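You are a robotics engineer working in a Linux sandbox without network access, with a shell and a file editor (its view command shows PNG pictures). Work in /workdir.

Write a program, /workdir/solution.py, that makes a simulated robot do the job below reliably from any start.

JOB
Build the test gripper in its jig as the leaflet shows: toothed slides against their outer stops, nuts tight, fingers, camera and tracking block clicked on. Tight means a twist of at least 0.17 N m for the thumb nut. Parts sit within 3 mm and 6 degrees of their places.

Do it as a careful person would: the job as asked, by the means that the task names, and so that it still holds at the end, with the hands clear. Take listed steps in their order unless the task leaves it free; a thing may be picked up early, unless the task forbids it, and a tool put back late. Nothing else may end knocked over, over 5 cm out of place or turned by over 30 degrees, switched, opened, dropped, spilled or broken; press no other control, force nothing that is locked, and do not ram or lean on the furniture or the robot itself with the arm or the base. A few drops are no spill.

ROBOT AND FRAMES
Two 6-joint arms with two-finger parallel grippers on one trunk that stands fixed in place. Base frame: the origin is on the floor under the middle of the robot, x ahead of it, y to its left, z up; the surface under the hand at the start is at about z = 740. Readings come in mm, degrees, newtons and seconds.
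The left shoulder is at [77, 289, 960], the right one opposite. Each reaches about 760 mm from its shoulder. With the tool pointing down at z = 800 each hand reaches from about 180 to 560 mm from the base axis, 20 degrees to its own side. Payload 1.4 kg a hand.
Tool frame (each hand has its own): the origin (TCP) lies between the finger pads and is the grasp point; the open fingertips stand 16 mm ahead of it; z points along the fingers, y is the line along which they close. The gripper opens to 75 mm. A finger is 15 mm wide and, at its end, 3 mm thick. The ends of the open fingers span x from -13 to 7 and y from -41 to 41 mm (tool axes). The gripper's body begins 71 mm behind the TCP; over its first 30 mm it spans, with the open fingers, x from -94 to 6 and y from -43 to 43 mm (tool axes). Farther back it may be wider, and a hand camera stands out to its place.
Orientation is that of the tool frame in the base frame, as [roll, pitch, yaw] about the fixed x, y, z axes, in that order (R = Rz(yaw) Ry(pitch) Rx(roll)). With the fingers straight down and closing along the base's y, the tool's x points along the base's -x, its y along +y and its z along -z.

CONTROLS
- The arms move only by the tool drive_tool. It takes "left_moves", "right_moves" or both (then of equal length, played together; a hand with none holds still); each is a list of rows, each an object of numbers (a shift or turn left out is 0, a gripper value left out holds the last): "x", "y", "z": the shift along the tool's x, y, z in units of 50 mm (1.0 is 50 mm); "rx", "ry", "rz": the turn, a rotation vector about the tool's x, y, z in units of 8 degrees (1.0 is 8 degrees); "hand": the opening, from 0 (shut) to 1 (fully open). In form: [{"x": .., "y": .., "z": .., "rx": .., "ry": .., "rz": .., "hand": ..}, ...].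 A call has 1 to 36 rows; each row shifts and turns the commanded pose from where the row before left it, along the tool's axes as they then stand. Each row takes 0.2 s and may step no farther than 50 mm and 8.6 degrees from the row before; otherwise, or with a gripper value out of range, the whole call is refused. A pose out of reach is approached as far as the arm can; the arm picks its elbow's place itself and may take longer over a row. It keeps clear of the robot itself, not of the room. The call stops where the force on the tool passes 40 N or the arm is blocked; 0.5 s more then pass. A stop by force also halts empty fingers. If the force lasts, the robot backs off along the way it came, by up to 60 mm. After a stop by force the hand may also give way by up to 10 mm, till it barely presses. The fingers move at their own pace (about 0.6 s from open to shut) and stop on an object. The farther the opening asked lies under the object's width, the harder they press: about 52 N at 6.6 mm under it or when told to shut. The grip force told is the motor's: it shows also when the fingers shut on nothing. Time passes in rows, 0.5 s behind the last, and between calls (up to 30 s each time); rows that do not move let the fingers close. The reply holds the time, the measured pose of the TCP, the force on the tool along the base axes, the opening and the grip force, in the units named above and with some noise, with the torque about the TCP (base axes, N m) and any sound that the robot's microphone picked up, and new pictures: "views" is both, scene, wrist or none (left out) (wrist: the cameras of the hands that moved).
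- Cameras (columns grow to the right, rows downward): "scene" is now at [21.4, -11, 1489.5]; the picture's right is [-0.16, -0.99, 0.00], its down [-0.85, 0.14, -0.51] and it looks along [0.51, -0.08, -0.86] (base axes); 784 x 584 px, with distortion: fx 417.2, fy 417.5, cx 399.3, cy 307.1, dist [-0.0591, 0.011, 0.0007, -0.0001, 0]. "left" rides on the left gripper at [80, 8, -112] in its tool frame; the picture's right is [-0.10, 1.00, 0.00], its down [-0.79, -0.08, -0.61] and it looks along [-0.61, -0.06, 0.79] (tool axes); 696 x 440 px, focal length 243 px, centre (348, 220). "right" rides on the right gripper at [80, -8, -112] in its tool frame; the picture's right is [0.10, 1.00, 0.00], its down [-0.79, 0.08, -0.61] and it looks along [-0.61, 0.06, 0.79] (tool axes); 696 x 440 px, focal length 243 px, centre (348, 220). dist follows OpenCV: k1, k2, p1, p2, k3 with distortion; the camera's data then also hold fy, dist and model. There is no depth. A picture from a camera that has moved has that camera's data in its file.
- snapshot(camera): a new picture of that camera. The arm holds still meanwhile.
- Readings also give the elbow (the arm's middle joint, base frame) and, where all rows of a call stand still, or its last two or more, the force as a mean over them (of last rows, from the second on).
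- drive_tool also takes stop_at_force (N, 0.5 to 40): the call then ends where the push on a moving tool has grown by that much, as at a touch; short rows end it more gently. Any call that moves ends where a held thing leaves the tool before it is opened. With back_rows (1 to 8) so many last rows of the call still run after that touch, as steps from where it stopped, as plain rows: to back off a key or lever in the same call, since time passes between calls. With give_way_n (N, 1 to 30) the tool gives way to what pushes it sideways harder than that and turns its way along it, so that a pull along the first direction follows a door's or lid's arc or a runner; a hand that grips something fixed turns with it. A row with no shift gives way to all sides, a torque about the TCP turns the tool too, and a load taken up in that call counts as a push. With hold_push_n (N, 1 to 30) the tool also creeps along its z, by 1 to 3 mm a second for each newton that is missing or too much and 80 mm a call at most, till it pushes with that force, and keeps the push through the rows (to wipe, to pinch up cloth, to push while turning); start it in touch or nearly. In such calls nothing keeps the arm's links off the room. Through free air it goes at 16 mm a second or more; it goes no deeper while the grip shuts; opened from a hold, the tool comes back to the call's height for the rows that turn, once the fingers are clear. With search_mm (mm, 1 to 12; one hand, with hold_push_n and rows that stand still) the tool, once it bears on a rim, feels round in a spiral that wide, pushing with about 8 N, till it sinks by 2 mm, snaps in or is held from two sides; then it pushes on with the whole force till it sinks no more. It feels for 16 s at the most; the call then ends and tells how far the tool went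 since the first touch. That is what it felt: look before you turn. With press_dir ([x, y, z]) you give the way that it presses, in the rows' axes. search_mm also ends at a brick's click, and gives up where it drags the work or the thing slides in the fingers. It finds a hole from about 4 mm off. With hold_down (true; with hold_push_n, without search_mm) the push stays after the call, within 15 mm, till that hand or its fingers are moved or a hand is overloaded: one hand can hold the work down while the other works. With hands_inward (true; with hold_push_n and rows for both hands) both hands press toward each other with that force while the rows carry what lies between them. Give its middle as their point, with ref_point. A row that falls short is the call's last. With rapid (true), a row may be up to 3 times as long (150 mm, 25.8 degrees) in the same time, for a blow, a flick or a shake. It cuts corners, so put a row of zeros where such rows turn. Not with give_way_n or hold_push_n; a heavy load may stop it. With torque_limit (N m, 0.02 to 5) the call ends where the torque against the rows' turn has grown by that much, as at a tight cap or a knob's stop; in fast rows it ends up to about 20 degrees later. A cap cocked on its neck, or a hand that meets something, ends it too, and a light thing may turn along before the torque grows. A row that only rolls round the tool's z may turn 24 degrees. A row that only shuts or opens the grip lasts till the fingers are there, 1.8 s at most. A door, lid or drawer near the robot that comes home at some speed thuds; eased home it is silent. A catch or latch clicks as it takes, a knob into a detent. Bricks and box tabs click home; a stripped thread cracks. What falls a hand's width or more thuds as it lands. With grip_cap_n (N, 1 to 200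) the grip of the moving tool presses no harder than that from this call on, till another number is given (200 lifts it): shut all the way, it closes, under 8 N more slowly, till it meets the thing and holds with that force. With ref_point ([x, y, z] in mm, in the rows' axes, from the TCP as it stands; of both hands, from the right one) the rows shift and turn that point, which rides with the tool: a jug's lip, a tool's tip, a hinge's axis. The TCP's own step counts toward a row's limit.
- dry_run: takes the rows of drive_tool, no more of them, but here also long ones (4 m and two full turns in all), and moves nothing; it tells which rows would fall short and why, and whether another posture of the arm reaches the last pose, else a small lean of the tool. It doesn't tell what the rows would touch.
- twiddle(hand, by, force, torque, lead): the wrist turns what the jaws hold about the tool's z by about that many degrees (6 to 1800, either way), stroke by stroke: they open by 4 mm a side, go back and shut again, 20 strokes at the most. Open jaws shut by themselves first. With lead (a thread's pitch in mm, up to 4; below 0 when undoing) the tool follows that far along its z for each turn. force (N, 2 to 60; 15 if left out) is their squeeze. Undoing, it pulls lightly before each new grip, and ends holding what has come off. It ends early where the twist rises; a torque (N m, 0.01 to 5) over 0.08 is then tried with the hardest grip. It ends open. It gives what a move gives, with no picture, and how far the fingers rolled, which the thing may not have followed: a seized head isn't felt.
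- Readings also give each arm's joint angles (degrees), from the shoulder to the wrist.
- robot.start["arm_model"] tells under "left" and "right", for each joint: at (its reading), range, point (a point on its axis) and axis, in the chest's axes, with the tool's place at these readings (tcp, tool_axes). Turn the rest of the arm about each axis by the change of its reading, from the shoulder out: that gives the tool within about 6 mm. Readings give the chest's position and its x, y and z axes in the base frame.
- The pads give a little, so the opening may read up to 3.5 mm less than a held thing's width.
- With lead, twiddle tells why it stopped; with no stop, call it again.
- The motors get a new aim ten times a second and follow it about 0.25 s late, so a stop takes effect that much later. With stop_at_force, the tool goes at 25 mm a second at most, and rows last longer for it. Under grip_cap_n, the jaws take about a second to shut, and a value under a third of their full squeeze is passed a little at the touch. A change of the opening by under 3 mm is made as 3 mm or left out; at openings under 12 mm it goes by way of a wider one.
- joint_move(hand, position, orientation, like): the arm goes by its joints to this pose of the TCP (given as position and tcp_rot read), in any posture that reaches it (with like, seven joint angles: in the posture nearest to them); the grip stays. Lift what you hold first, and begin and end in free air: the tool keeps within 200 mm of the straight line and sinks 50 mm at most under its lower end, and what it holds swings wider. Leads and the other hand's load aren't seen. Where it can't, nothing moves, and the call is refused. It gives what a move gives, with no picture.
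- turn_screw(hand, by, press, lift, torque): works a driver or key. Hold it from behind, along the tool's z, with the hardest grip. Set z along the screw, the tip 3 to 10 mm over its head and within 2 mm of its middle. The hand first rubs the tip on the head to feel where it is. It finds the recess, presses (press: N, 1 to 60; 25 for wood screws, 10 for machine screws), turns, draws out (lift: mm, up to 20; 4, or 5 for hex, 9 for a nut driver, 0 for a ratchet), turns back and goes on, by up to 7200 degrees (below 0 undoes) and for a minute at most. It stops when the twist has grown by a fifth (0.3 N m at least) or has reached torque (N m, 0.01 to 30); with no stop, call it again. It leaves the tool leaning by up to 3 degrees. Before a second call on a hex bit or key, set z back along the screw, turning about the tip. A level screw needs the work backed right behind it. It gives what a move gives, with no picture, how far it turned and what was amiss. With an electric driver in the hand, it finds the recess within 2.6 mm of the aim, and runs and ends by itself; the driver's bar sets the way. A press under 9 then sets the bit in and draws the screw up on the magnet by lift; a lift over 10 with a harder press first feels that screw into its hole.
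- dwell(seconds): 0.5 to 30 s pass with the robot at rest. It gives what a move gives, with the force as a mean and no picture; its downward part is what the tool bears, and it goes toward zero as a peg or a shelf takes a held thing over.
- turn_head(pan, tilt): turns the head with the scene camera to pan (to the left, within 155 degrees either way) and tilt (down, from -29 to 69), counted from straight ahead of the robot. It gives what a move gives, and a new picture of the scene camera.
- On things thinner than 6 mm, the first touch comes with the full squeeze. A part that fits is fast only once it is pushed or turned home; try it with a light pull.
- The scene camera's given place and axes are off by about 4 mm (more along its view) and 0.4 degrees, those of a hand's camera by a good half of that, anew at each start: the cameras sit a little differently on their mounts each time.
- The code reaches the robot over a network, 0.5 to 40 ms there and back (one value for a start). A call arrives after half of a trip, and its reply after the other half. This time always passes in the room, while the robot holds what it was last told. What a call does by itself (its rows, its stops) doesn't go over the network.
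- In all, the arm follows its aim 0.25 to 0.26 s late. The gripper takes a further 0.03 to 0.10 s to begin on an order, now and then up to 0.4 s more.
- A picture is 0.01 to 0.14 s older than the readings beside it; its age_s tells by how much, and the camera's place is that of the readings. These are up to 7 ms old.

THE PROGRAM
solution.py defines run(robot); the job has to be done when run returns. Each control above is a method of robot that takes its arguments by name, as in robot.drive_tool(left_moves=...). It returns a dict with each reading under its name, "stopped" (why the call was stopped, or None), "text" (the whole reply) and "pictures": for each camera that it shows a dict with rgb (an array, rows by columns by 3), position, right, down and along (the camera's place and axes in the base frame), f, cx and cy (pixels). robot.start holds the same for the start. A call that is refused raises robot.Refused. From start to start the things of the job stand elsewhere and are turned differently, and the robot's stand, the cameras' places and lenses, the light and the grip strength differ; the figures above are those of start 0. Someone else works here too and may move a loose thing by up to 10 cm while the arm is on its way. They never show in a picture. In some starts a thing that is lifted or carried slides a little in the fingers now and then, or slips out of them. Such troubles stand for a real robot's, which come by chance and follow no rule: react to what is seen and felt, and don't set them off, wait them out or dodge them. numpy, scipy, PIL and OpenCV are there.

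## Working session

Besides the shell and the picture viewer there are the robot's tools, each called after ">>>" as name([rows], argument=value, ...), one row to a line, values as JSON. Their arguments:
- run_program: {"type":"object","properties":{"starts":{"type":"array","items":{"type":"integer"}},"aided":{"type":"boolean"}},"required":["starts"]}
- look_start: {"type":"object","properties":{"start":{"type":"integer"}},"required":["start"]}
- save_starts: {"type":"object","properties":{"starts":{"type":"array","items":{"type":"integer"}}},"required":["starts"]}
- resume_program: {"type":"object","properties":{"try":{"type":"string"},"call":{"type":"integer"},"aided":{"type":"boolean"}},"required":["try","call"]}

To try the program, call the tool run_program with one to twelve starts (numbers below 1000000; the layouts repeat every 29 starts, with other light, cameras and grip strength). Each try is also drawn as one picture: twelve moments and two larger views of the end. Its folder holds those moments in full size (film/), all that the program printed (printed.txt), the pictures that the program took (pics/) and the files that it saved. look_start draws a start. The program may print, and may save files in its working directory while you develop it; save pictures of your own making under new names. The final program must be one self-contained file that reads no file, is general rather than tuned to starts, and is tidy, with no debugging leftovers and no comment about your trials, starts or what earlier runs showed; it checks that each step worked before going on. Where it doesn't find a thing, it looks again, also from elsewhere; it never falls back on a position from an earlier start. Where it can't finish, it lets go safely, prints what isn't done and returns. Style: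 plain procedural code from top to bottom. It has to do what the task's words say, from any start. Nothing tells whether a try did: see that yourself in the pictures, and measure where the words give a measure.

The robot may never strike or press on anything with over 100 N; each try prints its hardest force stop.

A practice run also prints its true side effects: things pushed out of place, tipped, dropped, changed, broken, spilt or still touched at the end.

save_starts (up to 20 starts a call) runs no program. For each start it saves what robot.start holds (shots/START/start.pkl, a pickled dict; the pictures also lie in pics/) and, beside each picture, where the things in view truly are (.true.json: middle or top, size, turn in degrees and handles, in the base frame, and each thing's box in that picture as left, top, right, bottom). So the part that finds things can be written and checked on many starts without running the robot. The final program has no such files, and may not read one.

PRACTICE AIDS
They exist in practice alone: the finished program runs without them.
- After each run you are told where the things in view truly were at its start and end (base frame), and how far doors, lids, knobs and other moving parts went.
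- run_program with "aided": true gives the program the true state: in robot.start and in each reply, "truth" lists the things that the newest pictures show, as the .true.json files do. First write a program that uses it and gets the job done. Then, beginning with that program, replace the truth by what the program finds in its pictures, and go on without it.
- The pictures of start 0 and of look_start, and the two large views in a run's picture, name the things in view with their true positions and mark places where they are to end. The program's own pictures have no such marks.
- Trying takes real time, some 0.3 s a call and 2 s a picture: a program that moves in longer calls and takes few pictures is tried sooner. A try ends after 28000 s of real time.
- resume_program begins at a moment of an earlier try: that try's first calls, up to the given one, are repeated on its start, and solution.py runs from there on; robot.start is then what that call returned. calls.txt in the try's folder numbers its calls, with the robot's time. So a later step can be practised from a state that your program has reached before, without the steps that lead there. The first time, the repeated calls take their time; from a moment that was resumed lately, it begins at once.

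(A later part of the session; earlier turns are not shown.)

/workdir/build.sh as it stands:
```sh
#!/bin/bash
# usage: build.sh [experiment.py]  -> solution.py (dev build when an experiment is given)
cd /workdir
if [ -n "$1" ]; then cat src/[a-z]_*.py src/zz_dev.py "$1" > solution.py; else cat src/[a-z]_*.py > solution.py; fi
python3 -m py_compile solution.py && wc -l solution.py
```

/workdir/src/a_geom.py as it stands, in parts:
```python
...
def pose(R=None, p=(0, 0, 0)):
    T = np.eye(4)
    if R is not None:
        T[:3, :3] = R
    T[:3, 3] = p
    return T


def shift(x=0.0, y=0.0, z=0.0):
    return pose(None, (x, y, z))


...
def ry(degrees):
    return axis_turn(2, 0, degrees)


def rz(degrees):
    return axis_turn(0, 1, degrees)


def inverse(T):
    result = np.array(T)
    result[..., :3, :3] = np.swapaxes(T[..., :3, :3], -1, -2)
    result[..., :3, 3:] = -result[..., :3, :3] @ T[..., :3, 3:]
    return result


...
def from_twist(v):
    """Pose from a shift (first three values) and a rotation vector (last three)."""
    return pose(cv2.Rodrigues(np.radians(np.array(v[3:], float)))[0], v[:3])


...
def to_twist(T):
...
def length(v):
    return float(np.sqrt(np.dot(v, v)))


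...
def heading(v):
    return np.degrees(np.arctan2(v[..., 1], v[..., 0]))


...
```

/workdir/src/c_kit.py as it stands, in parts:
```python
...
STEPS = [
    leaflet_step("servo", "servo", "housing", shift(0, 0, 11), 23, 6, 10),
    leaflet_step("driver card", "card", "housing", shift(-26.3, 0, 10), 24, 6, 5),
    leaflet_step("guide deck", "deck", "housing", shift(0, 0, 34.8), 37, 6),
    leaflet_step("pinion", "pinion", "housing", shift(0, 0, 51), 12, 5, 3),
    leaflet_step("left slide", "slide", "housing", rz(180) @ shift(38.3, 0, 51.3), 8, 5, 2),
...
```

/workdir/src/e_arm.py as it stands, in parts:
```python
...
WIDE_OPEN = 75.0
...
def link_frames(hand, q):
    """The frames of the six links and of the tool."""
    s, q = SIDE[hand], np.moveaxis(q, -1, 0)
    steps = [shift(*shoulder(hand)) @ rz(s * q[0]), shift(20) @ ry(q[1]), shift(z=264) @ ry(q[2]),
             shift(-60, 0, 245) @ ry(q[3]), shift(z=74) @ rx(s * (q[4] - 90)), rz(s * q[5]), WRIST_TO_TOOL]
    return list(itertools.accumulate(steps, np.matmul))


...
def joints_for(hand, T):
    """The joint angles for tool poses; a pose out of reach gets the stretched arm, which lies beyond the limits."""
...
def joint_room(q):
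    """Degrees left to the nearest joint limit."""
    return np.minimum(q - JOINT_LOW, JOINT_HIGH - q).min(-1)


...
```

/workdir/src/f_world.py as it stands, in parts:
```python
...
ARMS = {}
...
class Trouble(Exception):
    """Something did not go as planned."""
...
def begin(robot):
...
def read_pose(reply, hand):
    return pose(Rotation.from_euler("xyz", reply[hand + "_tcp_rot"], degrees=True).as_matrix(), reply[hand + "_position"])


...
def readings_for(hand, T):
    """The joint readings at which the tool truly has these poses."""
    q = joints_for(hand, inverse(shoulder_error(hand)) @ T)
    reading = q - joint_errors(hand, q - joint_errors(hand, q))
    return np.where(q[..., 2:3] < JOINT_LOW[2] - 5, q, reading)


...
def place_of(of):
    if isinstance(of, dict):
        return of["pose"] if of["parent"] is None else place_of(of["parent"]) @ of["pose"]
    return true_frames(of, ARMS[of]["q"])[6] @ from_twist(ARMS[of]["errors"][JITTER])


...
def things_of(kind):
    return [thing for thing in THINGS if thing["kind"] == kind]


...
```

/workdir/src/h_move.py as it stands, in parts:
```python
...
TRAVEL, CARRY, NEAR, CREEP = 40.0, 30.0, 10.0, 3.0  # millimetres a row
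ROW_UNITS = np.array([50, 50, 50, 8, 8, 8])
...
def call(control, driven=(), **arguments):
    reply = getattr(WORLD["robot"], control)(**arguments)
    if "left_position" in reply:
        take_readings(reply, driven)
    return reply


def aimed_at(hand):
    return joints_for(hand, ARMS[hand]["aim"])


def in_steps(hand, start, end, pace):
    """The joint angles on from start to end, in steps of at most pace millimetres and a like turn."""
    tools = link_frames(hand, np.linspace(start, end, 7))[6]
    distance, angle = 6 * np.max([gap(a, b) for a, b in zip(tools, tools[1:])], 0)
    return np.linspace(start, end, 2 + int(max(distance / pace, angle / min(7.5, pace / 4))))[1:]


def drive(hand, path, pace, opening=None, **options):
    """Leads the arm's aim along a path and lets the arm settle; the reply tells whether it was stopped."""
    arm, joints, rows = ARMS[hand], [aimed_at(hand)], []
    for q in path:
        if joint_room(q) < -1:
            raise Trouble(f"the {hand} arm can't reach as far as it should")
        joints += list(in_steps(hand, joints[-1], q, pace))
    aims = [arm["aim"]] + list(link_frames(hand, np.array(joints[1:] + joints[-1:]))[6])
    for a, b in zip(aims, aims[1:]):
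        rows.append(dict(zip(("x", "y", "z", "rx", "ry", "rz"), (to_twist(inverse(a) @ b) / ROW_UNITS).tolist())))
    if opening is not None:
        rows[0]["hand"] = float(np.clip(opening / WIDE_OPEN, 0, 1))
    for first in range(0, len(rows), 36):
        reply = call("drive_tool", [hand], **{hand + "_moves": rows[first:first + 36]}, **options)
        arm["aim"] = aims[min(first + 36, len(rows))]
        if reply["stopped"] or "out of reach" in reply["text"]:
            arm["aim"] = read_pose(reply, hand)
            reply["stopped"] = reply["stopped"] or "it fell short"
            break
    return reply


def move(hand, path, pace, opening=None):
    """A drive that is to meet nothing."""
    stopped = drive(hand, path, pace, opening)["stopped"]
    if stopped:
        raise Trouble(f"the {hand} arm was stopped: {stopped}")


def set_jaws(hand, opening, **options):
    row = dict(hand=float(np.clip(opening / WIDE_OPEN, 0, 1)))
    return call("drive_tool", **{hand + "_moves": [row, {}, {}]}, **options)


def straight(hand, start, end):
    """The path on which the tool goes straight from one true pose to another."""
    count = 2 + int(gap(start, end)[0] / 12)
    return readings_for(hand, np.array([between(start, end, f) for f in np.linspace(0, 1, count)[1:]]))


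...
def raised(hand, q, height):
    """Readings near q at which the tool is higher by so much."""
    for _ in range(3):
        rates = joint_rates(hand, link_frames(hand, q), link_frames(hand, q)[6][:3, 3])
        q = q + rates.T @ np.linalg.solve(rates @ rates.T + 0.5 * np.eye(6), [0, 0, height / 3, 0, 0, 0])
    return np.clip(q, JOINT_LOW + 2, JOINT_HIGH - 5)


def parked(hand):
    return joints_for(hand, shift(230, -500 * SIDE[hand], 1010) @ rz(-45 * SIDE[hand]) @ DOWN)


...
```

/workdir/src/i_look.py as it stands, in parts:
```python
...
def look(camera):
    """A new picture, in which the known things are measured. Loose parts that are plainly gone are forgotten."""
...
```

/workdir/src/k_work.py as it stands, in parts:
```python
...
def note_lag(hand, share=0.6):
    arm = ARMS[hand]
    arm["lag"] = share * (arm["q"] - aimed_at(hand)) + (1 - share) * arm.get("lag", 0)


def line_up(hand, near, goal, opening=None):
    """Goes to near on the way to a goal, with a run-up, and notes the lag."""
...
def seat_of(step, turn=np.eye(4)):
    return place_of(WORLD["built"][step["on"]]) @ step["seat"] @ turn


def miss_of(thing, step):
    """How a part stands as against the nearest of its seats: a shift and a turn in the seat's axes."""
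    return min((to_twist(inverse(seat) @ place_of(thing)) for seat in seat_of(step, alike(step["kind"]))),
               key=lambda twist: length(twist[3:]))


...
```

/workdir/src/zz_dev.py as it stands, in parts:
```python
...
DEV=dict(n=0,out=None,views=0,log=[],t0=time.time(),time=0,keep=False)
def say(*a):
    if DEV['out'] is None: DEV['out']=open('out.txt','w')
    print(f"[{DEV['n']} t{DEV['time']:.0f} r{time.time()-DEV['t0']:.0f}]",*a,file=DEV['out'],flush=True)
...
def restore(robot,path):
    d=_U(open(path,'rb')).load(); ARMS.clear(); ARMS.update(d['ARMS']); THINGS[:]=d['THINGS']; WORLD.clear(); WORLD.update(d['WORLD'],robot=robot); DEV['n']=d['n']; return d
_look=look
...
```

```bash
cd /workdir && ./o
```

```text
/workdir/runs/037_start0
[341 t0 r0] 30 11 [ 70. 145.]
[341 t0 r0] 40 11 [ 55. 140.]
[341 t0 r0] 50 11 [ 50. 135.]
[344 t552 r1]     down [-0.66  0.53 -1.33  1.22 -0.73 -1.15] [ 0.75 -5.02 -1.99 -0.46  0.03 -0.47] [ 0.8  0.  -0.1] [0.01, 0.0, 0.03]
[345 t554 r3]     shut [-0.66  0.53 -1.33  1.22 -0.73 -1.15] [-0.13 -4.81 -2.24 -0.13 -0.08 -0.14] [-1.1 -1.5  0. ] [0.09, 0.06, 0.01]
[346 t558 r6]     turn [-0.25  0.26  0.12 -0.22 -1.16 -0.91] [ 2.41 -0.54  2.51 -0.56  0.92 -0.75] [-2.9 -0.8 -1.5] [0.03, -0.03, 0.05]
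[347 t559 r6]     open [-0.25  0.26  0.12 -0.22 -1.16 -0.91] [ 1.76 -0.6   2.55 -0.46  0.7  -0.6 ] [0.  0.8 0.4] [0.03, 0.04, 0.03]
[348 t563 r7]     back [-0.26  0.45 -1.4   0.63  0.17 -0.27] [-2.61 -4.5  -1.71  0.43 -0.19 -0.15] [-1.9 -1.3  0. ] [-0.01, 0.0, -0.01]
[348 t563 r7] 0
[349 t564 r7]     down [-0.61  0.5  -1.5   1.08 -0.35 -1.06] [-0.85 -6.19 -2.51 -0.   -0.09 -0.53] [-0.1  0.8  0. ] [-0.02, 0.0, 0.03]
[350 t566 r8]     shut [-0.61  0.5  -1.5   1.08 -0.35 -1.06] [-0.61 -5.16 -2.67 -0.17  0.01 -0.04] [-0.5  0.1  0.6] [-0.02, -0.02, 0.0]
[351 t570 r11]     turn [-0.33  0.52 -1.12  0.78 -1.16 -1.05] [-0.29 -0.03  0.48 -0.51  0.93 -0.83] [2.  3.  0.4] [0.01, 0.08, 0.03]
[352 t571 r12]     open [-0.33  0.52 -1.12  0.78 -1.16 -1.05] [-1.18 -0.44  1.22 -0.16  0.5  -0.62] [ 0.8  0.  -0.5] [0.01, 0.03, 0.03]
[353 t575 r13]     back [-0.33  0.35 -1.11  0.45 -0.05 -0.41] [-2.09 -4.45 -1.7   0.28 -0.29 -0.23] [-5.3 -1.1 -0.4] [0.0, -0.06, -0.01]
[353 t575 r13] 1
[354 t576 r13]     down [-0.63  0.46 -1.19  0.69 -0.57 -0.86] [-0.65 -5.68 -1.72 -0.14 -0.29 -0.35] [ 0.6  0.2 -1.3] [0.0, 0.02, 0.04]
[355 t578 r14]     shut [-0.63  0.46 -1.19  0.69 -0.57 -0.86] [ 1.85 -5.28  0.94  0.03 -0.19 -0.1 ] [-0.8  0.7  0.7] [0.04, 0.0, 0.06]
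[356 t582 r17]     turn [-0.27  0.9  -0.96  0.47 -1.06 -0.74] [ 2.19 -0.25  3.76 -0.31  1.01 -0.65] [-2.9 -1.9 -2.2] [0.11, -0.07, 0.05]
[357 t583 r18]     open [-0.27  0.9  -0.96  0.47 -1.06 -0.74] [ 1.19  0.15  3.72 -0.45  0.9  -0.58] [ 1.   1.3 -0.5] [0.03, 0.03, -0.01]
[358 t587 r19]     back [-0.32  0.51 -1.43  0.62  0.13 -0.32] [-2.26 -5.05 -1.58  0.43 -0.19 -0.15] [-1.8 -1.  -0.4] [-0.01, -0.03, 0.0]
[358 t587 r19] 2
[359 t588 r19]     down [-0.66  0.68 -1.88  1.28 -0.3  -0.71] [-1.13 -6.86 -2.53  0.07 -0.07 -0.14] [ 1.4 -0.7  0.8] [0.02, 0.01, 0.01]
[360 t590 r20]     shut [-0.66  0.68 -1.88  1.28 -0.3  -0.71] [ 1.09 -5.21 -0.64 -0.22  0.23  0.03] [ 0.6 -0.1  0.3] [0.06, -0.07, 0.04]
[361 t594 r24]     turn [-0.12  0.65 -0.91  0.49 -1.13 -1.12] [ 2.07  1.01  1.49 -0.56  0.96 -1.09] [ 0.5  1.3 -0.1] [-0.01, -0.07, 0.08]
[362 t595 r24]     open [-0.12  0.65 -0.91  0.49 -1.13 -1.12] [-0.43 -1.46  2.3  -0.11  0.63 -0.87] [-2.2 -0.3 -0.1] [-0.03, 0.01, 0.02]
[363 t599 r25]     back [-0.47  0.88 -2.02  0.97 -0.3  -0.57] [-2.37 -5.75 -1.03  0.08 -0.29 -0.24] [0.2 1.4 1.2] [-0.02, -0.05, 0.0]
[363 t599 r25] 3
[364 t600 r25]     down [-0.66  0.98 -1.68  1.36 -0.2  -0.86] [ 2.69 -6.19 -0.02 -0.1   0.47 -0.11] [ 0.6  0.8 -0.7] [0.01, -0.01, 0.01]
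[365 t602 r26]     shut [-0.66  0.98 -1.68  1.36 -0.2  -0.86] [ 1.89 -5.58 -0.68 -0.14  0.47 -0.03] [-2.6 -0.8  1.2] [0.0, -0.12, 0.0]
[366 t606 r29]     turn [-0.36  0.4  -0.45  0.34 -1.38 -1.28] [ 1.55 -1.02  1.83 -0.56  1.16 -1.07] [-2.  -0.6 -0.1] [-0.05, 0.0, 0.05]
[367 t607 r30]     open [-0.36  0.4  -0.45  0.34 -1.38 -1.28] [-1.46  0.64  1.16 -0.66  0.74 -0.94] [ 0.   0.1 -0.3] [0.0, 0.01, 0.05]
[368 t611 r30]     back [-0.32  0.53 -1.4   0.56 -0.05 -0.4 ] [-2.42 -4.67 -1.23  0.28 -0.29 -0.23] [-2.2 -0.5 -0.2] [0.03, 0.0, -0.06]
[368 t611 r30] 4
[369 t612 r31]     down [-0.65  0.8  -1.71  1.24 -0.36 -1.1 ] [ 0.55 -6.44 -1.22 -0.1   0.11 -0.46] [ 0.3 -0.4 -0.1] [0.03, 0.02, 0.01]
[370 t614 r32]     shut [-0.65  0.8  -1.71  1.24 -0.36 -1.1 ] [ 0.82 -5.36 -0.06  0.09  0.11 -0.05] [-1.3 -0.7  0.3] [0.05, -0.05, -0.01]
[371 t618 r35]     turn [-0.41  0.6  -1.19  0.69 -1.21 -0.89] [-0.92 -0.02  1.1  -0.55  0.9  -0.58] [ 0.6  0.1 -0.2] [0.07, 0.0, 0.05]
[372 t619 r35]     open [-0.41  0.6  -1.19  0.69 -1.21 -0.89] [-2.53  0.7   0.88 -0.6   0.7  -0.51] [-2.  -0.8 -0.4] [0.03, 0.01, 0.0]
[373 t623 r36]     back [-0.41  0.65 -1.6   0.74 -0.04 -0.35] [-1.82 -5.45 -1.28  0.29 -0.19 -0.07] [-5.7 -2.  -0.3] [0.04, -0.05, -0.04]
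[373 t623 r36] 5
[374 t624 r36]     down [-0.69  0.95 -1.79  1.38 -0.32 -1.04] [ 1.78 -6.57 -0.57 -0.13  0.32 -0.3 ] [0.6 0.  0. ] [-0.03, 0.03, 0.05]
[375 t626 r37]     shut [-0.69  0.95 -1.79  1.38 -0.32 -1.04] [ 2.57 -5.48  1.09 -0.28  0.22 -0.22] [ 1.5 -0.3  1.4] [0.0, -0.01, 0.0]
[376 t630 r40]     turn [-0.4   0.78 -0.97  0.43 -1.14 -1.26] [ 0.62 -0.88  3.25 -0.41  0.95 -1.  ] [-3.8 -0.8  0.7] [-0.07, -0.06, 0.03]
[377 t631 r41]     open [-0.4   0.78 -0.97  0.43 -1.14 -1.26] [-1.21 -1.38  3.02 -0.06  0.32 -0.81] [ 0.3 -0.5  0.5] [0.03, 0.06, 0.03]
[378 t635 r42]     back [-0.42  0.52 -1.29  0.71  0.13 -0.57] [-0.52 -5.58 -1.44  0.38  0.01 -0.23] [-2.6 -1.1 -0.5] [-0.02, -0.03, -0.04]
[378 t635 r42] 6
[379 t636 r42]     down [-0.76  0.88 -1.5   1.13 -0.28 -0.91] [ 2.58 -7.06 -0.41 -0.04  0.3  -0.13] [ 1.5  0.5 -0.1] [-0.03, 0.0, 0.01]
[380 t638 r43]     shut [-0.76  0.88 -1.5   1.13 -0.28 -0.91] [ 1.59 -5.73 -1.42 -0.14  0.2  -0.13] [-2.8 -0.2 -0.5] [-0.01, -0.07, 0.0]
[381 t642 r46]     turn [-0.43  0.   -0.18  0.01 -1.26 -1.53] [-1.05 -0.86  0.15 -0.77  0.76 -1.11] [-3.  -1.7  0.3] [-0.06, -0.07, 0.03]
[382 t643 r47]     open [-0.43  0.   -0.18  0.01 -1.26 -1.53] [-2.67  0.14  0.31 -0.66  0.54 -0.96] [-1.8 -1.  -0.2] [0.04, 0.01, 0.04]
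[383 t647 r48]     back [-0.45  0.59 -1.51  0.7  -0.02 -0.46] [-1.59 -5.83 -1.56  0.33 -0.19 -0.15] [-2.   0.7  0.2] [0.01, -0.04, -0.03]
[383 t647 r48] 7
[384 t648 r48]     down [-0.77  1.09 -2.37  1.62 -0.31 -1.05] [ 0.01 -8.11 -1.47  0.01  0.14 -0.31] [ 1.6 -1.4  0.7] [0.0, 0.02, 0.01]
[385 t650 r49]     shut [-0.77  1.09 -2.37  1.62 -0.31 -1.05] [ 1.92 -5.57  0.52 -0.43  0.24 -0.23] [-0.2  0.1  0.1] [-0.04, 0.02, 0.02]
[386 t654 r52]     turn [-0.46  0.56 -1.    0.64 -1.28 -0.98] [-0.46 -0.79  1.56 -0.51  1.01 -0.65] [-4.3 -1.2  0.2] [0.04, -0.06, 0.09]
[387 t655 r53]     open [-0.46  0.56 -1.    0.64 -1.28 -0.98] [-1.82 -0.87  2.51 -0.35  0.39 -0.46] [0.5 1.2 0.4] [-0.01, 0.01, 0.04]
[388 t659 r54]     back [-0.42  0.66 -1.69  0.74 -0.1  -0.49] [-2.43 -5.65 -1.47  0.28 -0.29 -0.23] [-4.1 -1.3 -0.5] [-0.03, -0.06, -0.04]
[388 t659 r54] 8
```

```bash
cd /workdir && cat > x/10.py <<'E'
def run(robot):
    begin(robot); hand='right'; arm=ARMS[hand]
    try:
        move('left',[raised('left',ARMS['left']['q'],40),parked('left')],TRAVEL)
        move(hand,joints_for(hand,np.array([shift(400,-300,950)@ry(160)])),TRAVEL)
        r=call('drive_tool',[hand],right_moves=[dict(y=0.1)]*2)
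        for rows in ([dict(y=0.0014)]*36,[dict(y=0.0024)]*36,[dict(y=0.1004),dict(y=-0.0996)]*18,[dict(y=0.0014,rz=0.1),dict(y=0.0014,rz=-0.1)]*18):
            r=call('drive_tool',[hand],right_moves=[dict(y=0.1)]*2)
            p=read_pose(r,hand)
            for k in range(8): r=call('drive_tool',[hand],right_moves=rows)
            r=call('drive_tool',[hand],right_moves=[dict(y=0.1)]*2)
            say(rows[:2],8*50*sum(x['y'] for x in rows)+10,to_twist(inverse(p)@read_pose(r,hand)))
    except Exception: say(traceback.format_exc())
E
./build.sh x/10.py
```

```text
2188 solution.py
```

>>> run_program(starts=[0])

```text
start 0: the program ran to its end; ended at 261 s after 43 calls; force stops 0; side effects: none; picture: runs/038_start0/film.png
truly, at the start (base frame, mm): servo motor middle [341.0, -209.0, 766.0], turned 135.0 degrees; driver card middle [615.0, -264.0, 762.0], turned -90.0 degrees; guide deck middle [688.0, 214.0, 752.0], turned -138.0 degrees; brass pinion middle [502.0, 133.0, 749.0], turned -148.0 degrees; toothed slide middle [422.0, -191.0, 753.0], turned 32.0 degrees; toothed slide middle [359.0, -365.0, 753.0], turned -116.0 degrees; slotted cover middle [396.0, 163.0, 748.0], turned 18.0 degrees; rubber fingertip middle [346.0, -150.0, 749.0], turned -43.0 degrees; rubber fingertip middle [670.0, -91.0, 749.0], turned -125.0 degrees; thumb nut middle [460.0, -68.0, 748.0], turned -145.0 degrees; gripper finger middle [545.0, -303.0, 748.0], turned -102.0 degrees; thumb nut middle [387.0, -92.0, 748.0], turned 98.0 degrees; gripper finger middle [538.0, -441.0, 748.0], turned 98.0 degrees; wrist camera middle [475.0, -410.0, 752.0], turned 175.0 degrees; tracking block middle [491.0, 211.0, 752.0], turned 39.0 degrees;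 tennis ball middle [389.0, 310.0, 777.0], turned -92.0 degrees
truly, at the end (base frame, mm): servo motor middle [341.0, -209.0, 766.0], turned 135.0 degrees; driver card middle [615.0, -264.0, 762.0], turned -90.0 degrees; guide deck middle [688.0, 214.0, 752.0], turned -138.0 degrees; brass pinion middle [502.0, 133.0, 749.0], turned -148.0 degrees; toothed slide middle [422.0, -191.0, 753.0], turned 32.0 degrees; toothed slide middle [359.0, -365.0, 753.0], turned -116.0 degrees; slotted cover middle [396.0, 163.0, 748.0], turned 18.0 degrees; rubber fingertip middle [346.0, -150.0, 749.0], turned -43.0 degrees; rubber fingertip middle [670.0, -91.0, 749.0], turned -125.0 degrees; thumb nut middle [460.0, -68.0, 748.0], turned -145.0 degrees; gripper finger middle [545.0, -303.0, 748.0], turned -102.0 degrees; thumb nut middle [387.0, -92.0, 748.0], turned 98.0 degrees; gripper finger middle [538.0, -441.0, 748.0], turned 98.0 degrees; wrist camera middle [475.0, -410.0, 752.0], turned 175.0 degrees; tracking block middle [491.0, 211.0, 752.0], turned 39.0 degrees; gripper housing middle [545.0, -70.0, 779.0], turned -90.0 degrees
```

```bash
cd /workdir && ./o
```

```text
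/workdir/runs/038_start0
[13 t70 r12] [{'y': 0.0014}, {'y': 0.0014}] 30.16 [-1.77 39.2   0.2   0.03 -0.6   0.09]
[23 t134 r23] [{'y': 0.0024}, {'y': 0.0024}] 44.559999999999995 [ 0.35 39.    0.29 -0.13  0.   -0.09]
[33 t198 r34] [{'y': 0.1004}, {'y': -0.0996}] 15.760000000000066 [-0.04 10.6  -0.35 -0.    0.1   0.  ]
[43 t261 r44] [{'y': 0.0014, 'rz': 0.1}, {'y': 0.0014, 'rz': -0.1}] 30.16 [-1.23 37.99  1.57  0.03 -0.1   0.09]
```

```bash
cd /workdir
python3 - <<'E'
s=open('/workdir/src/h_move.py').read()
s=s.replace('''def drive(hand, path''','''def on_grid(T):
    """A pose rounded as the robot rounds its aim after every row; rows between such poses leave no remainder."""
    angles = Rotation.from_matrix(T[:3, :3]).as_euler("xyz", degrees=True).round(1)
    return pose(Rotation.from_euler("xyz", angles, degrees=True).as_matrix(), T[:3, 3].round(1))


def drive(hand, path''')
s=s.replace('''list(link_frames(hand, np.array(joints[1:] + joints[-1:]))[6])''','''[on_grid(T) for T in link_frames(hand, np.array(joints[1:] + joints[-1:]))[6]]''')
open('/workdir/src/h_move.py','w').write(s)
s=open('/workdir/x/9.py').read()
s=s[:s.index('def run')]+'''
def run(robot):
    d=restore(robot,'/workdir/runs/034_start0/ck_near.pkl'); step=STEPS[7]; hand='right'; thing=min(things_of('nut'),key=lambda t:length(miss_of(t,step)[:3])); arm=ARMS[hand]
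    try:
        angles,tool=d['angles'],d['tool']
        def at(height,a): return shift(z=height)@seat_of(step,rz(a))@tool
        def az(): return heading((inverse(seat_of(step))@place_of(hand)@inverse(tool))[:,0])
        def L(tag):
            T=to_twist(inverse(arm['aim'])@read_pose(DEV['last'],hand)); say('   ',tag,round(az(),1),arm['q']-aimed_at(hand),T,arm['force'],DEV['last'][hand+'_wrist_torque'],DEV['last'][hand+'_grasp_force'])
        h=0.8; L('before')
        T=on_grid(link_frames(hand,readings_for(hand,at(30,angles[-1])))[6])
        call('joint_move',[hand],hand=hand,position=T[:3,3].tolist(),orientation=Rotation.from_matrix(T[:3,:3]).as_euler('xyz',degrees=True).tolist()); arm['aim']=T; L('jm')
        line_up(hand,at(h+12,angles[-1]),at(h,angles[-1]),41); total=0
        for k,(cap,lim) in enumerate([(200,0.2)]*3+[(200,0.3),(200,0.4),(200,0.6),(200,0),(200,0)]):
            move(hand,straight(hand,at(h+12,angles[-1]),at(h,angles[-1]))-arm['lag'],NEAR); note_lag(hand,0.4); L('down')
            r=set_jaws(hand,0,grip_cap_n=cap); L('shut')
            r=drive(hand,readings_for(hand,at(h,np.linspace(angles[-1],angles[0],8))),NEAR*1.5,**(dict(torque_limit=lim) if lim else {})); L(f'turn {lim}')
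            set_jaws(hand,41); L('open')
            move(hand,readings_for(hand,at(h+12,np.linspace(az(),angles[-1],8))),TRAVEL); L('back')
            say(k)
        look(hand)
    except Exception: say(traceback.format_exc())
'''
open('/workdir/x/11.py','w').write(s)
E
./build.sh x/11.py
```

```text
2216 solution.py
```

>>> resume_program(try="034_start0", call=477)

```text
start 0: the program ran to its end; ended at 856 s after 0 calls; force stops 0; side effects: none; picture: runs/039_start0/film.png
truly, at the start (base frame, mm): servo motor middle [341.0, -209.0, 766.0], turned 135.0 degrees; driver card middle [615.0, -264.0, 762.0], turned -90.0 degrees; guide deck middle [688.0, 214.0, 752.0], turned -138.0 degrees; brass pinion middle [502.0, 133.0, 749.0], turned -148.0 degrees; toothed slide middle [422.0, -191.0, 753.0], turned 32.0 degrees; toothed slide middle [359.0, -365.0, 753.0], turned -116.0 degrees; slotted cover middle [396.0, 163.0, 748.0], turned 18.0 degrees; rubber fingertip middle [346.0, -150.0, 749.0], turned -43.0 degrees; rubber fingertip middle [670.0, -91.0, 749.0], turned -125.0 degrees; thumb nut middle [460.0, -68.0, 748.0], turned -145.0 degrees; gripper finger middle [545.0, -303.0, 748.0], turned -102.0 degrees; thumb nut middle [387.0, -92.0, 748.0], turned 98.0 degrees; gripper finger middle [538.0, -441.0, 748.0], turned 98.0 degrees; wrist camera middle [475.0, -410.0, 752.0], turned 175.0 degrees; tracking block middle [491.0, 211.0, 752.0], turned 39.0 degrees; tennis ball middle [389.0, 310.0, 777.0], turned -92.0 degrees
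truly, at the end (base frame, mm): guide deck middle [546.0, -71.0, 786.0], turned -90.0 degrees; brass pinion middle [546.0, -71.0, 800.0], turned 180.0 degrees; toothed slide middle [554.0, -54.0, 804.0], turned 90.0 degrees; toothed slide middle [538.0, -88.0, 804.0], turned -90.0 degrees; slotted cover middle [546.0, -71.0, 807.0], turned -90.0 degrees; rubber fingertip middle [346.0, -150.0, 749.0], turned -43.0 degrees; rubber fingertip middle [670.0, -91.0, 749.0], turned -125.0 degrees; thumb nut middle [583.0, -71.0, 812.0], turned -58.0 degrees; gripper finger middle [545.0, -303.0, 748.0], turned -102.0 degrees; thumb nut middle [387.0, -92.0, 748.0], turned 98.0 degrees; tracking block middle [491.0, 211.0, 752.0], turned 39.0 degrees; gripper housing middle [545.0, -71.0, 779.0], turned -90.0 degrees; gripper leaflet middle [880.0, -62.0, 873.0], turned -87.0 degrees; tennis ball middle [389.0, 310.0, 777.0], turned -92.0 degrees; small grey dish middle [389.0, 310.0, 750.0], turned -92.0 degrees
```

```bash
cd /workdir && ./o "" 400
```

```text
/workdir/runs/039_start0
[477 t0 r161] Traceback (most recent call last):
  File "solution.py", line 2204, in run
    h=0.8; L('before')
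           ~^^^^^^^^^^
  File "solution.py", line 2203, in L
    T=to_twist(inverse(arm['aim'])@read_pose(DEV['last'],hand)); say('   ',tag,round(az(),1),arm['q']-aimed_at(hand),T,arm['force'],DEV['last'][hand+'_wrist_torque'],DEV['last'][hand+'_grasp_force'])
                                             ~~~^^^^^^^^
KeyError: 'last'
```

```bash
cd /workdir && sed -i "s/DEV\['n'\]=d\['n'\]; return d/DEV['n']=d['n']; DEV['last']=robot and robot.start; return d/" src/zz_dev.py && ./build.sh x/11.py
```

```text
2216 solution.py
```

>>> resume_program(try="034_start0", call=477)

```text
start 0: the program ran to its end; ended at 961 s after 44 calls; force stops 0; side effects: none; picture: runs/040_start0/film.png
truly, at the start (base frame, mm): servo motor middle [341.0, -209.0, 766.0], turned 135.0 degrees; driver card middle [615.0, -264.0, 762.0], turned -90.0 degrees; guide deck middle [688.0, 214.0, 752.0], turned -138.0 degrees; brass pinion middle [502.0, 133.0, 749.0], turned -148.0 degrees; toothed slide middle [422.0, -191.0, 753.0], turned 32.0 degrees; toothed slide middle [359.0, -365.0, 753.0], turned -116.0 degrees; slotted cover middle [396.0, 163.0, 748.0], turned 18.0 degrees; rubber fingertip middle [346.0, -150.0, 749.0], turned -43.0 degrees; rubber fingertip middle [670.0, -91.0, 749.0], turned -125.0 degrees; thumb nut middle [460.0, -68.0, 748.0], turned -145.0 degrees; gripper finger middle [545.0, -303.0, 748.0], turned -102.0 degrees; thumb nut middle [387.0, -92.0, 748.0], turned 98.0 degrees; gripper finger middle [538.0, -441.0, 748.0], turned 98.0 degrees; wrist camera middle [475.0, -410.0, 752.0], turned 175.0 degrees; tracking block middle [491.0, 211.0, 752.0], turned 39.0 degrees; tennis ball middle [389.0, 310.0, 777.0],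 turned -92.0 degrees
truly, at the end (base frame, mm): guide deck middle [545.0, -70.0, 786.0], turned -91.0 degrees; brass pinion middle [545.0, -70.0, 800.0], turned 180.0 degrees; toothed slide middle [553.0, -54.0, 804.0], turned 89.0 degrees; toothed slide middle [537.0, -87.0, 804.0], turned -91.0 degrees; slotted cover middle [545.0, -70.0, 807.0], turned -91.0 degrees; rubber fingertip middle [346.0, -150.0, 749.0], turned -43.0 degrees; rubber fingertip middle [670.0, -91.0, 749.0], turned -125.0 degrees; thumb nut middle [583.0, -71.0, 812.0], turned -173.0 degrees; gripper finger middle [545.0, -303.0, 748.0], turned -102.0 degrees; thumb nut middle [387.0, -92.0, 748.0], turned 98.0 degrees; tracking block middle [491.0, 211.0, 752.0], turned 39.0 degrees; gripper housing middle [545.0, -70.0, 779.0], turned -91.0 degrees; gripper leaflet middle [880.0, -62.0, 873.0], turned -87.0 degrees; tennis ball middle [389.0, 310.0, 777.0], turned -92.0 degrees; small grey dish middle [389.0, 310.0, 750.0], turned -92.0 degrees
```

```bash
cd /workdir && ./o "" 400
```

```text
/workdir/runs/040_start0
[477 t0 r0]     before 144.8 [-0.49  1.35 -2.79  0.95 -0.12 -0.28] [-3.85 -7.89  0.1   0.39 -0.47 -0.03] [-1.4  0.   0.3] [0.0, 0.02, -0.02] 0.2
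[478 t856 r0]     jm 145.0 [-0.19  0.45  0.36 -0.62 -0.13 -0.05] [ 3.6  -1.44  4.07 -0.09  0.1   0.17] [ 5.8  1.2 -0.1] [-0.01, -0.05, 0.03] 0.1
[481 t860 r1]     down 144.7 [-0.23 -0.49  0.31 -0.06 -0.21 -0.21] [-0.85 -1.46 -3.06  0.04 -0.3  -0.09] [-2.  -0.1 -0.2] [0.0, -0.04, 0.0] 0.0
[482 t861 r2]     shut 144.7 [-0.23 -0.49  0.31 -0.06 -0.21 -0.21] [-1.11 -1.76 -3.26  0.14 -0.2  -0.09] [-1.1  0.6 -1.9] [-0.04, 0.07, -0.01] 51.8
[483 t866 r9]     turn 0.2 71.1 [ 0.02 -0.07  0.56 -0.44 -0.65 -0.95] [ 2.84 -0.03  0.96 -0.42  0.51 -0.98] [-2.3 -1.6 -1.9] [0.0, -0.1, 0.07] 52.4
[484 t868 r10]     open 71.1 [ 0.02 -0.07  0.56 -0.44 -0.65 -0.95] [ 2.48 -0.09  1.05 -0.47  0.5  -0.89] [-1.  -0.2  0.1] [0.02, -0.03, 0.06] 0.0
[485 t871 r11]     back 145.0 [ 0.13 -0.75  0.89 -0.8   0.13  0.06] [-2.4   0.63 -2.11  0.33 -0.5  -0.25] [ 1.5  0.9 -0.2] [-0.02, -0.03, -0.04] 0.1
[485 t871 r11] 0
[486 t873 r11]     down 144.9 [ 0.01 -0.39 -0.23  0.37  0.03 -0.17] [-2.87 -0.36 -3.5   0.13 -0.2  -0.25] [ 4.4  1.6 -0.2] [-0.04, 0.08, 0.0] 0.0
[487 t874 r13]     shut 144.9 [ 0.01 -0.39 -0.23  0.37  0.03 -0.17] [-3.22 -1.1  -2.8   0.33 -0.3  -0.25] [ 0.3 -0.5  0.7] [-0.01, 0.12, 0.01] 51.6
[488 t880 r21]     turn 0.2 72.3 [-0.08 -0.25  0.67 -1.24 -0.79 -2.4 ] [-0.24  1.05  0.62 -1.06  0.02 -2.05] [-1.2 -1.3 -1.1] [-0.07, 0.01, 0.27] 52.1
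[489 t881 r22]     open 70.3 [ 0.03 -0.19  0.53 -0.69 -0.07 -0.29] [ 0.07  0.68  0.38 -0.3  -0.18 -0.19] [-0.9 -0.2  0. ] [0.01, -0.05, 0.04] 0.0
[490 t884 r23]     back 144.8 [ 0.23 -0.5   0.42 -0.35  0.59  0.16] [-2.04  0.42 -1.76  0.59 -0.1  -0.17] [-1.3 -0.2 -0.1] [0.03, -0.02, -0.02] 0.0
[490 t884 r23] 1
[491 t886 r23]     down 144.9 [ 0.2  -0.38 -0.15  0.31  0.4  -0.02] [-2.7   0.59 -2.75  0.33  0.   -0.25] [0.9 0.  0.3] [-0.03, 0.0, 0.0] 0.1
[492 t887 r24]     shut 144.9 [ 0.2  -0.38 -0.15  0.31  0.4  -0.02] [-3.19 -0.86 -3.06  0.68  0.   -0.33] [1.6 0.4 0.6] [0.02, 0.13, 0.01] 52.2
[493 t892 r33]     turn 0.2 72.4 [-0.06 -0.27  0.4  -0.55 -1.14 -2.37] [ 0.96  0.89 -0.97 -1.05  0.53 -2.18] [-0.9 -1.1 -1.8] [-0.04, 0.05, 0.28] 52.2
[494 t894 r33]     open 70.8 [-0.02 -0.3   0.62 -0.64 -0.52 -0.71] [ 0.69  0.67 -0.24 -0.57  0.16 -0.58] [ 0.1  0.  -0.4] [0.0, -0.02, 0.05] 0.1
[495 t897 r34]     back 145.0 [ 0.19 -0.59  0.46 -0.2   0.17  0.09] [-2.13  1.39 -2.29  0.19 -0.2  -0.17] [-1.5 -1.4  0.2] [0.02, -0.06, -0.02] 0.0
[495 t897 r34] 2
[496 t898 r35]     down 144.9 [ 0.24 -0.52 -0.05  0.13  0.36 -0.01] [-3.82  0.73 -3.2   0.38 -0.2  -0.33] [-0.4  0.5  1.6] [0.0, 0.03, 0.03] 0.1
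[497 t900 r36]     shut 144.9 [ 0.24 -0.52 -0.05  0.13  0.36 -0.01] [-4.37 -0.2  -2.97  0.62 -0.2  -0.42] [ 0.4 -1.   0. ] [0.1, 0.07, 0.0] 51.8
[498 t905 r41]     turn 0.3 72.4 [ 0.08 -0.46  0.71 -0.7  -0.87 -2.28] [ 1.36  1.07 -1.67 -0.96  0.33 -2.2 ] [0.9 0.4 0.1] [-0.07, 0.04, 0.28] 52.3
[499 t906 r42]     open 71.0 [ 0.01 -0.63  0.93 -0.41 -0.5  -0.86] [ 1.09 -0.48 -1.9  -0.42  0.29 -0.83] [-0.6 -1.8 -0.8] [-0.02, 0.04, 0.05] 0.1
[500 t910 r43]     back 144.8 [ 0.29 -0.73  0.76 -0.47  0.36  0.29] [-2.2   2.01 -2.12  0.34 -0.2  -0.08] [-1.  -0.9 -1. ] [0.01, -0.01, -0.03] 0.0
[500 t910 r43] 3
[501 t911 r43]     down 144.9 [ 0.39 -0.8   0.48  0.18  0.46  0.28] [-2.5   3.18 -3.45  0.24  0.1  -0.08] [-0.9  0.4 -0.1] [-0.02, 0.01, 0.02] 0.0
[502 t912 r44]     shut 144.9 [ 0.39 -0.8   0.48  0.18  0.46  0.28] [-3.48 -0.31 -3.08  1.12 -0.2  -0.42] [2.4 0.6 0.2] [0.0, 0.14, -0.03] 51.8
[503 t918 r50]     turn 0.4 72.8 [ 0.1  -0.71  1.2  -1.06 -1.04 -2.65] [ 1.9   1.03 -2.   -1.17  0.37 -2.53] [ 2.9  0.  -0.9] [0.02, 0.03, 0.43] 51.9
[504 t919 r51]     open 70.8 [ 0.09 -0.57  0.74 -0.37 -0.14 -0.76] [ 0.35 -0.11 -2.12 -0.27 -0.02 -0.77] [-0.9 -1.5 -0.6] [-0.01, 0.01, 0.05] 0.0
[505 t923 r51]     back 145.0 [ 0.41 -0.83  1.13 -0.66  0.45  0.2 ] [-1.52  3.1  -1.48  0.33 -0.1  -0.25] [-6.3 -1.   0.2] [-0.05, -0.05, -0.05] 0.0
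[505 t923 r51] 4
[506 t924 r51]     down 144.8 [ 0.53 -0.92  0.77 -0.29  0.83  0.33] [-3.26  3.06 -3.06  0.63  0.   -0.25] [0.  1.2 0.3] [-0.01, 0.02, 0.0] 0.1
[507 t925 r53]     shut 144.8 [ 0.53 -0.92  0.77 -0.29  0.83  0.33] [-3.01  1.03 -2.42  0.93  0.   -0.25] [0.8 0.9 0.9] [-0.01, 0.07, -0.04] 51.5
[508 t930 r58]     turn 0.6 72.3 [ 0.2  -0.65  1.32 -1.36 -0.36 -2.23] [ 1.37  0.95 -0.98 -0.81 -0.18 -2.16] [-1.6 -1.7 -0.5] [0.05, 0.05, 0.31] 51.3
[509 t932 r59]     open 71.0 [ 0.15 -0.55  1.18 -1.19 -0.32 -0.85] [ 1.33  1.35 -0.56 -0.67 -0.11 -0.78] [-0.1 -0.3  0. ] [-0.01, 0.0, 0.03] 0.1
[510 t936 r59]     back 144.7 [ 0.43 -1.13  1.53 -0.85  0.61  0.49] [-1.41  3.4  -2.4   0.5  -0.1  -0.  ] [-2.4 -0.3 -0.5] [0.01, 0.0, -0.01] 0.1
[510 t936 r59] 5
[511 t937 r60]     down 144.9 [ 0.54 -1.28  1.16 -0.41  0.96  0.28] [-3.35  3.19 -4.43  0.78  0.   -0.33] [-0.2  0.2  0.4] [-0.02, -0.01, 0.01] 0.2
[512 t938 r61]     shut 144.9 [ 0.54 -1.28  1.16 -0.41  0.96  0.28] [-2.22  1.48 -3.18  0.88  0.   -0.33] [-0.5  0.  -0.3] [-0.09, 0.07, -0.01] 51.9
[513 t943 r66]     turn 0 72.6 [ 0.15 -0.84  1.62 -1.51 -0.58 -2.52] [ 1.58  0.59 -1.38 -0.97 -0.05 -2.4 ] [-1.5 -1.6 -0.5] [-0.07, 0.02, 0.33] 52.0
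[514 t944 r67]     open 70.7 [ 0.22 -0.4   0.44 -0.34  0.08 -0.54] [ 0.23  1.24 -2.13 -0.27 -0.23 -0.62] [ 0.7  0.9 -0.2] [-0.02, 0.02, 0.07] 0.0
[515 t948 r68]     back 145.0 [ 0.42 -0.75  0.72 -0.34  0.46  0.21] [-2.53  2.97 -2.12  0.33 -0.1  -0.25] [-0.9 -0.5  0.3] [-0.03, 0.01, -0.03] 0.0
[515 t948 r68] 6
[516 t949 r68]     down 144.9 [ 0.58 -1.07  0.83 -0.18  0.98  0.36] [-3.44  3.35 -3.88  0.73  0.1  -0.25] [-0.7 -0.1  0.2] [-0.01, 0.05, -0.03] 0.1
[517 t951 r69]     shut 144.9 [ 0.58 -1.07  0.83 -0.18  0.98  0.36] [-4.15  1.78 -3.91  0.64 -0.3  -0.09] [-0.6 -0.3 -0.4] [-0.05, 0.1, -0.07] 52.1
[518 t956 r76]     turn 0 72.3 [ 0.36 -0.97  1.75 -0.95 -0.44 -2.05] [ 4.    0.07 -2.81 -0.61  0.23 -2.29] [-1.1 -1.1 -1.4] [-0.08, 0.02, 0.28] 52.2
[519 t957 r76]     open 70.9 [ 0.26 -1.07  1.74 -1.05 -0.54 -0.5 ] [ 2.67  1.41 -3.26 -0.77  0.17 -0.58] [-1.6 -1.3  0. ] [0.03, 0.05, 0.01] 0.1
[520 t961 r78]     back 144.9 [ 0.36 -1.16  1.52 -0.83  0.44  0.28] [-1.61  3.12 -2.75  0.39 -0.2  -0.17] [-1.5 -0.4  1.1] [0.02, 0.0, -0.03] 0.1
[520 t961 r78] 7
```

```bash
cd /workdir && cat > x/10.py <<'E'
def run(robot):
    begin(robot); hand='right'; arm=ARMS[hand]
    try:
        move('left',[raised('left',ARMS['left']['q'],40),parked('left')],TRAVEL)
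        move(hand,joints_for(hand,np.array([shift(350,-300,950)@ry(160)@rz(45)])),TRAVEL)
        for rows in ([dict(y=0.0012)]*36,[dict(rz=0.005)]*36,[dict(rz=-0.009)]*36,[dict(rx=0.0005),dict(rx=0.009)]*18,[dict(ry=0.0051),dict(ry=0.0051),dict(ry=-0.0102)]*12):
            p=read_pose(DEV['last'],hand)
            for k in range(5): r=call('drive_tool',[hand],right_moves=rows)
            say(rows[:2],[5*sum(x.get(k,0) for x in rows)*u for k,u in zip(('y','rx','ry','rz'),(50,8,8,8))],to_twist(inverse(p)@read_pose(r,hand)))
        r=robot.dry_run(right_moves=[dict(x=0.0)]); say(r)
        r=robot.dry_run(right_moves=[dict(z=9.0),dict(x=0.1)]); say(r)
    except Exception: say(traceback.format_exc())
E
./build.sh x/10.py
```

```text
2193 solution.py
```

>>> run_program(starts=[0])

```text
start 0: the program ran to its end; ended at 199 s after 29 calls; force stops 0; side effects: none; picture: runs/041_start0/film.png
truly, at the start (base frame, mm): servo motor middle [341.0, -209.0, 766.0], turned 135.0 degrees; driver card middle [615.0, -264.0, 762.0], turned -90.0 degrees; guide deck middle [688.0, 214.0, 752.0], turned -138.0 degrees; brass pinion middle [502.0, 133.0, 749.0], turned -148.0 degrees; toothed slide middle [422.0, -191.0, 753.0], turned 32.0 degrees; toothed slide middle [359.0, -365.0, 753.0], turned -116.0 degrees; slotted cover middle [396.0, 163.0, 748.0], turned 18.0 degrees; rubber fingertip middle [346.0, -150.0, 749.0], turned -43.0 degrees; rubber fingertip middle [670.0, -91.0, 749.0], turned -125.0 degrees; thumb nut middle [460.0, -68.0, 748.0], turned -145.0 degrees; gripper finger middle [545.0, -303.0, 748.0], turned -102.0 degrees; thumb nut middle [387.0, -92.0, 748.0], turned 98.0 degrees; gripper finger middle [538.0,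 -441.0, 748.0], turned 98.0 degrees; wrist camera middle [475.0, -410.0, 752.0], turned 175.0 degrees; tracking block middle [491.0, 211.0, 752.0], turned 39.0 degrees; tennis ball middle [389.0, 310.0, 777.0], turned -92.0 degrees
truly, at the end (base frame, mm): servo motor middle [341.0, -209.0, 766.0], turned 135.0 degrees; driver card middle [615.0, -264.0, 762.0], turned -90.0 degrees; guide deck middle [688.0, 214.0, 752.0], turned -138.0 degrees; brass pinion middle [502.0, 133.0, 749.0], turned -148.0 degrees; toothed slide middle [422.0, -191.0, 753.0], turned 32.0 degrees; toothed slide middle [359.0, -365.0, 753.0], turned -116.0 degrees; slotted cover middle [396.0, 163.0, 748.0], turned 18.0 degrees; rubber fingertip middle [346.0, -150.0, 749.0], turned -43.0 degrees; rubber fingertip middle [670.0, -91.0, 749.0], turned -125.0 degrees; thumb nut middle [460.0, -68.0, 748.0], turned -145.0 degrees; gripper finger middle [545.0, -303.0, 748.0], turned -102.0 degrees; thumb nut middle [387.0, -92.0, 748.0], turned 98.0 degrees; gripper finger middle [538.0, -441.0, 748.0], turned 98.0 degrees; wrist camera middle [475.0, -410.0, 752.0], turned 175.0 degrees; tracking block middle [491.0, 211.0, 752.0], turned 39.0 degrees; tennis ball middle [389.0, 310.0, 777.0], turned -92.0 degrees
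```

```bash
cd /workdir && ./o "" 1200
```

```text
/workdir/runs/041_start0
[7 t44 r7] [{'y': 0.0012}, {'y': 0.0012}] [10.799999999999999, 0, 0, 0] [-0.13 17.79 -0.13 -0.63  0.03  0.31]
[12 t83 r13] [{'rz': 0.005}, {'rz': 0.005}] [0, 0, 0, 7.199999999999999] [-0.58  1.14  0.76  0.3  -0.21  7.22]
[17 t122 r20] [{'rz': -0.009}, {'rz': -0.009}] [0, 0, 0, -12.959999999999997] [ -0.16  -1.1   -0.81  -0.01  -0.19 -12.  ]
[22 t160 r26] [{'rx': 0.0005}, {'rx': 0.009}] [0, 6.84, 0, 0] [ 0.12  0.95  0.61  5.89 -0.03 -0.4 ]
[27 t199 r31] [{'ry': 0.0051}, {'ry': 0.0051}] [0, 0, 0.0, 0] [-0.03 -0.02 -0.41  0.1   0.1   0.01]
[27 t199 r32] {'stopped': None, 'text': 'every row is in reach', 'every row is in reach': '', 'pictures': {}}
[27 t199 r32] {'stopped': None, 'text': 'every row is in reach', 'every row is in reach': '', 'pictures': {}}
```

```bash
cd /workdir && python3 - <<'E'
s=open('/workdir/src/h_move.py').read()
a=s.index('def on_grid'); b=s.index('def move(')
s=s[:a]+'''def rows_through(aim, tools):
    """The rows that lead an aim through tool poses, rounded as the robot rounds them, and the aim after each."""
    rows, aims = [], []
    for T in tools:
        twist = to_twist(inverse(aim) @ T)
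        twist = np.r_[twist[:3].round(1), twist[3:].round(2)]
        aim = aim @ from_twist(twist)
        rows.append(dict(zip(("x", "y", "z", "rx", "ry", "rz"), (twist / ROW_UNITS).tolist())))
        aims.append(aim)
    return rows, aims


def drive(hand, path, pace, opening=None, **options):
    """Leads the arm's aim along a path and lets the arm settle; the reply tells whether it was stopped."""
    arm, joints = ARMS[hand], [aimed_at(hand)]
    for q in path:
        if joint_room(q) < -1:
            raise Trouble(f"the {hand} arm can't reach as far as it should")
        joints += list(in_steps(hand, joints[-1], q, pace))
    rows, aims = rows_through(arm["aim"], link_frames(hand, np.array(joints[1:] + joints[-1:]))[6])
    if opening is not None:
        rows[0]["hand"] = float(np.clip(opening / WIDE_OPEN, 0, 1))
    for first in range(0, len(rows), 36):
        reply = call("drive_tool", [hand], **{hand + "_moves": rows[first:first + 36]}, **options)
        arm["aim"] = aims[first:first + 36][-1]
        if reply["stopped"] or "out of reach" in reply["text"]:
            arm["aim"] = read_pose(reply, hand)
            reply["stopped"] = reply["stopped"] or "it fell short"
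            break
    return reply


'''+s[b:]
open('/workdir/src/h_move.py','w').write(s)
s=open('/workdir/x/11.py').read()
s=s.replace("T=on_grid(link_frames(hand,readings_for(hand,at(30,angles[-1])))[6])","T=link_frames(hand,readings_for(hand,at(30,angles[-1])))[6]")
s=s.replace("[(200,0.2)]*3+[(200,0.3),(200,0.4),(200,0.6),(200,0),(200,0)]","[(200,0.15),(200,0.15),(200,0.15),(200,0.1),(200,0.05),(200,0),(200,0),(200,0)]")
s=s.replace("NEAR*1.5","CARRY")
open('/workdir/x/11.py','w').write(s)
E
./build.sh x/11.py
```

```text
2220 solution.py
```

>>> resume_program(try="034_start0", call=477)

```text
start 0: the program ran to its end; ended at 946 s after 44 calls; force stops 0; side effects: none; picture: runs/042_start0/film.png
truly, at the start (base frame, mm): servo motor middle [341.0, -209.0, 766.0], turned 135.0 degrees; driver card middle [615.0, -264.0, 762.0], turned -90.0 degrees; guide deck middle [688.0, 214.0, 752.0], turned -138.0 degrees; brass pinion middle [502.0, 133.0, 749.0], turned -148.0 degrees; toothed slide middle [422.0, -191.0, 753.0], turned 32.0 degrees; toothed slide middle [359.0, -365.0, 753.0], turned -116.0 degrees; slotted cover middle [396.0, 163.0, 748.0], turned 18.0 degrees; rubber fingertip middle [346.0, -150.0, 749.0], turned -43.0 degrees; rubber fingertip middle [670.0, -91.0, 749.0], turned -125.0 degrees; thumb nut middle [460.0, -68.0, 748.0], turned -145.0 degrees; gripper finger middle [545.0, -303.0, 748.0], turned -102.0 degrees; thumb nut middle [387.0, -92.0, 748.0], turned 98.0 degrees; gripper finger middle [538.0, -441.0, 748.0], turned 98.0 degrees; wrist camera middle [475.0, -410.0, 752.0], turned 175.0 degrees; tracking block middle [491.0, 211.0, 752.0], turned 39.0 degrees; tennis ball middle [389.0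, 310.0, 777.0], turned -92.0 degrees
truly, at the end (base frame, mm): guide deck middle [545.0, -70.0, 786.0], turned -91.0 degrees; brass pinion middle [546.0, -70.0, 800.0], turned 179.0 degrees; toothed slide middle [554.0, -53.0, 804.0], turned 89.0 degrees; toothed slide middle [538.0, -87.0, 804.0], turned -92.0 degrees; slotted cover middle [546.0, -70.0, 807.0], turned -90.0 degrees; rubber fingertip middle [346.0, -150.0, 749.0], turned -43.0 degrees; rubber fingertip middle [670.0, -91.0, 749.0], turned -125.0 degrees; thumb nut middle [583.0, -70.0, 812.0], turned 109.0 degrees; gripper finger middle [545.0, -303.0, 748.0], turned -102.0 degrees; thumb nut middle [387.0, -92.0, 748.0], turned 98.0 degrees; tracking block middle [491.0, 211.0, 752.0], turned 39.0 degrees; gripper housing middle [545.0, -70.0, 779.0], turned -91.0 degrees; gripper leaflet middle [880.0, -62.0, 873.0], turned -87.0 degrees; tennis ball middle [389.0, 310.0, 777.0], turned -92.0 degrees; small grey dish middle [389.0, 310.0, 750.0], turned -92.0 degrees
```

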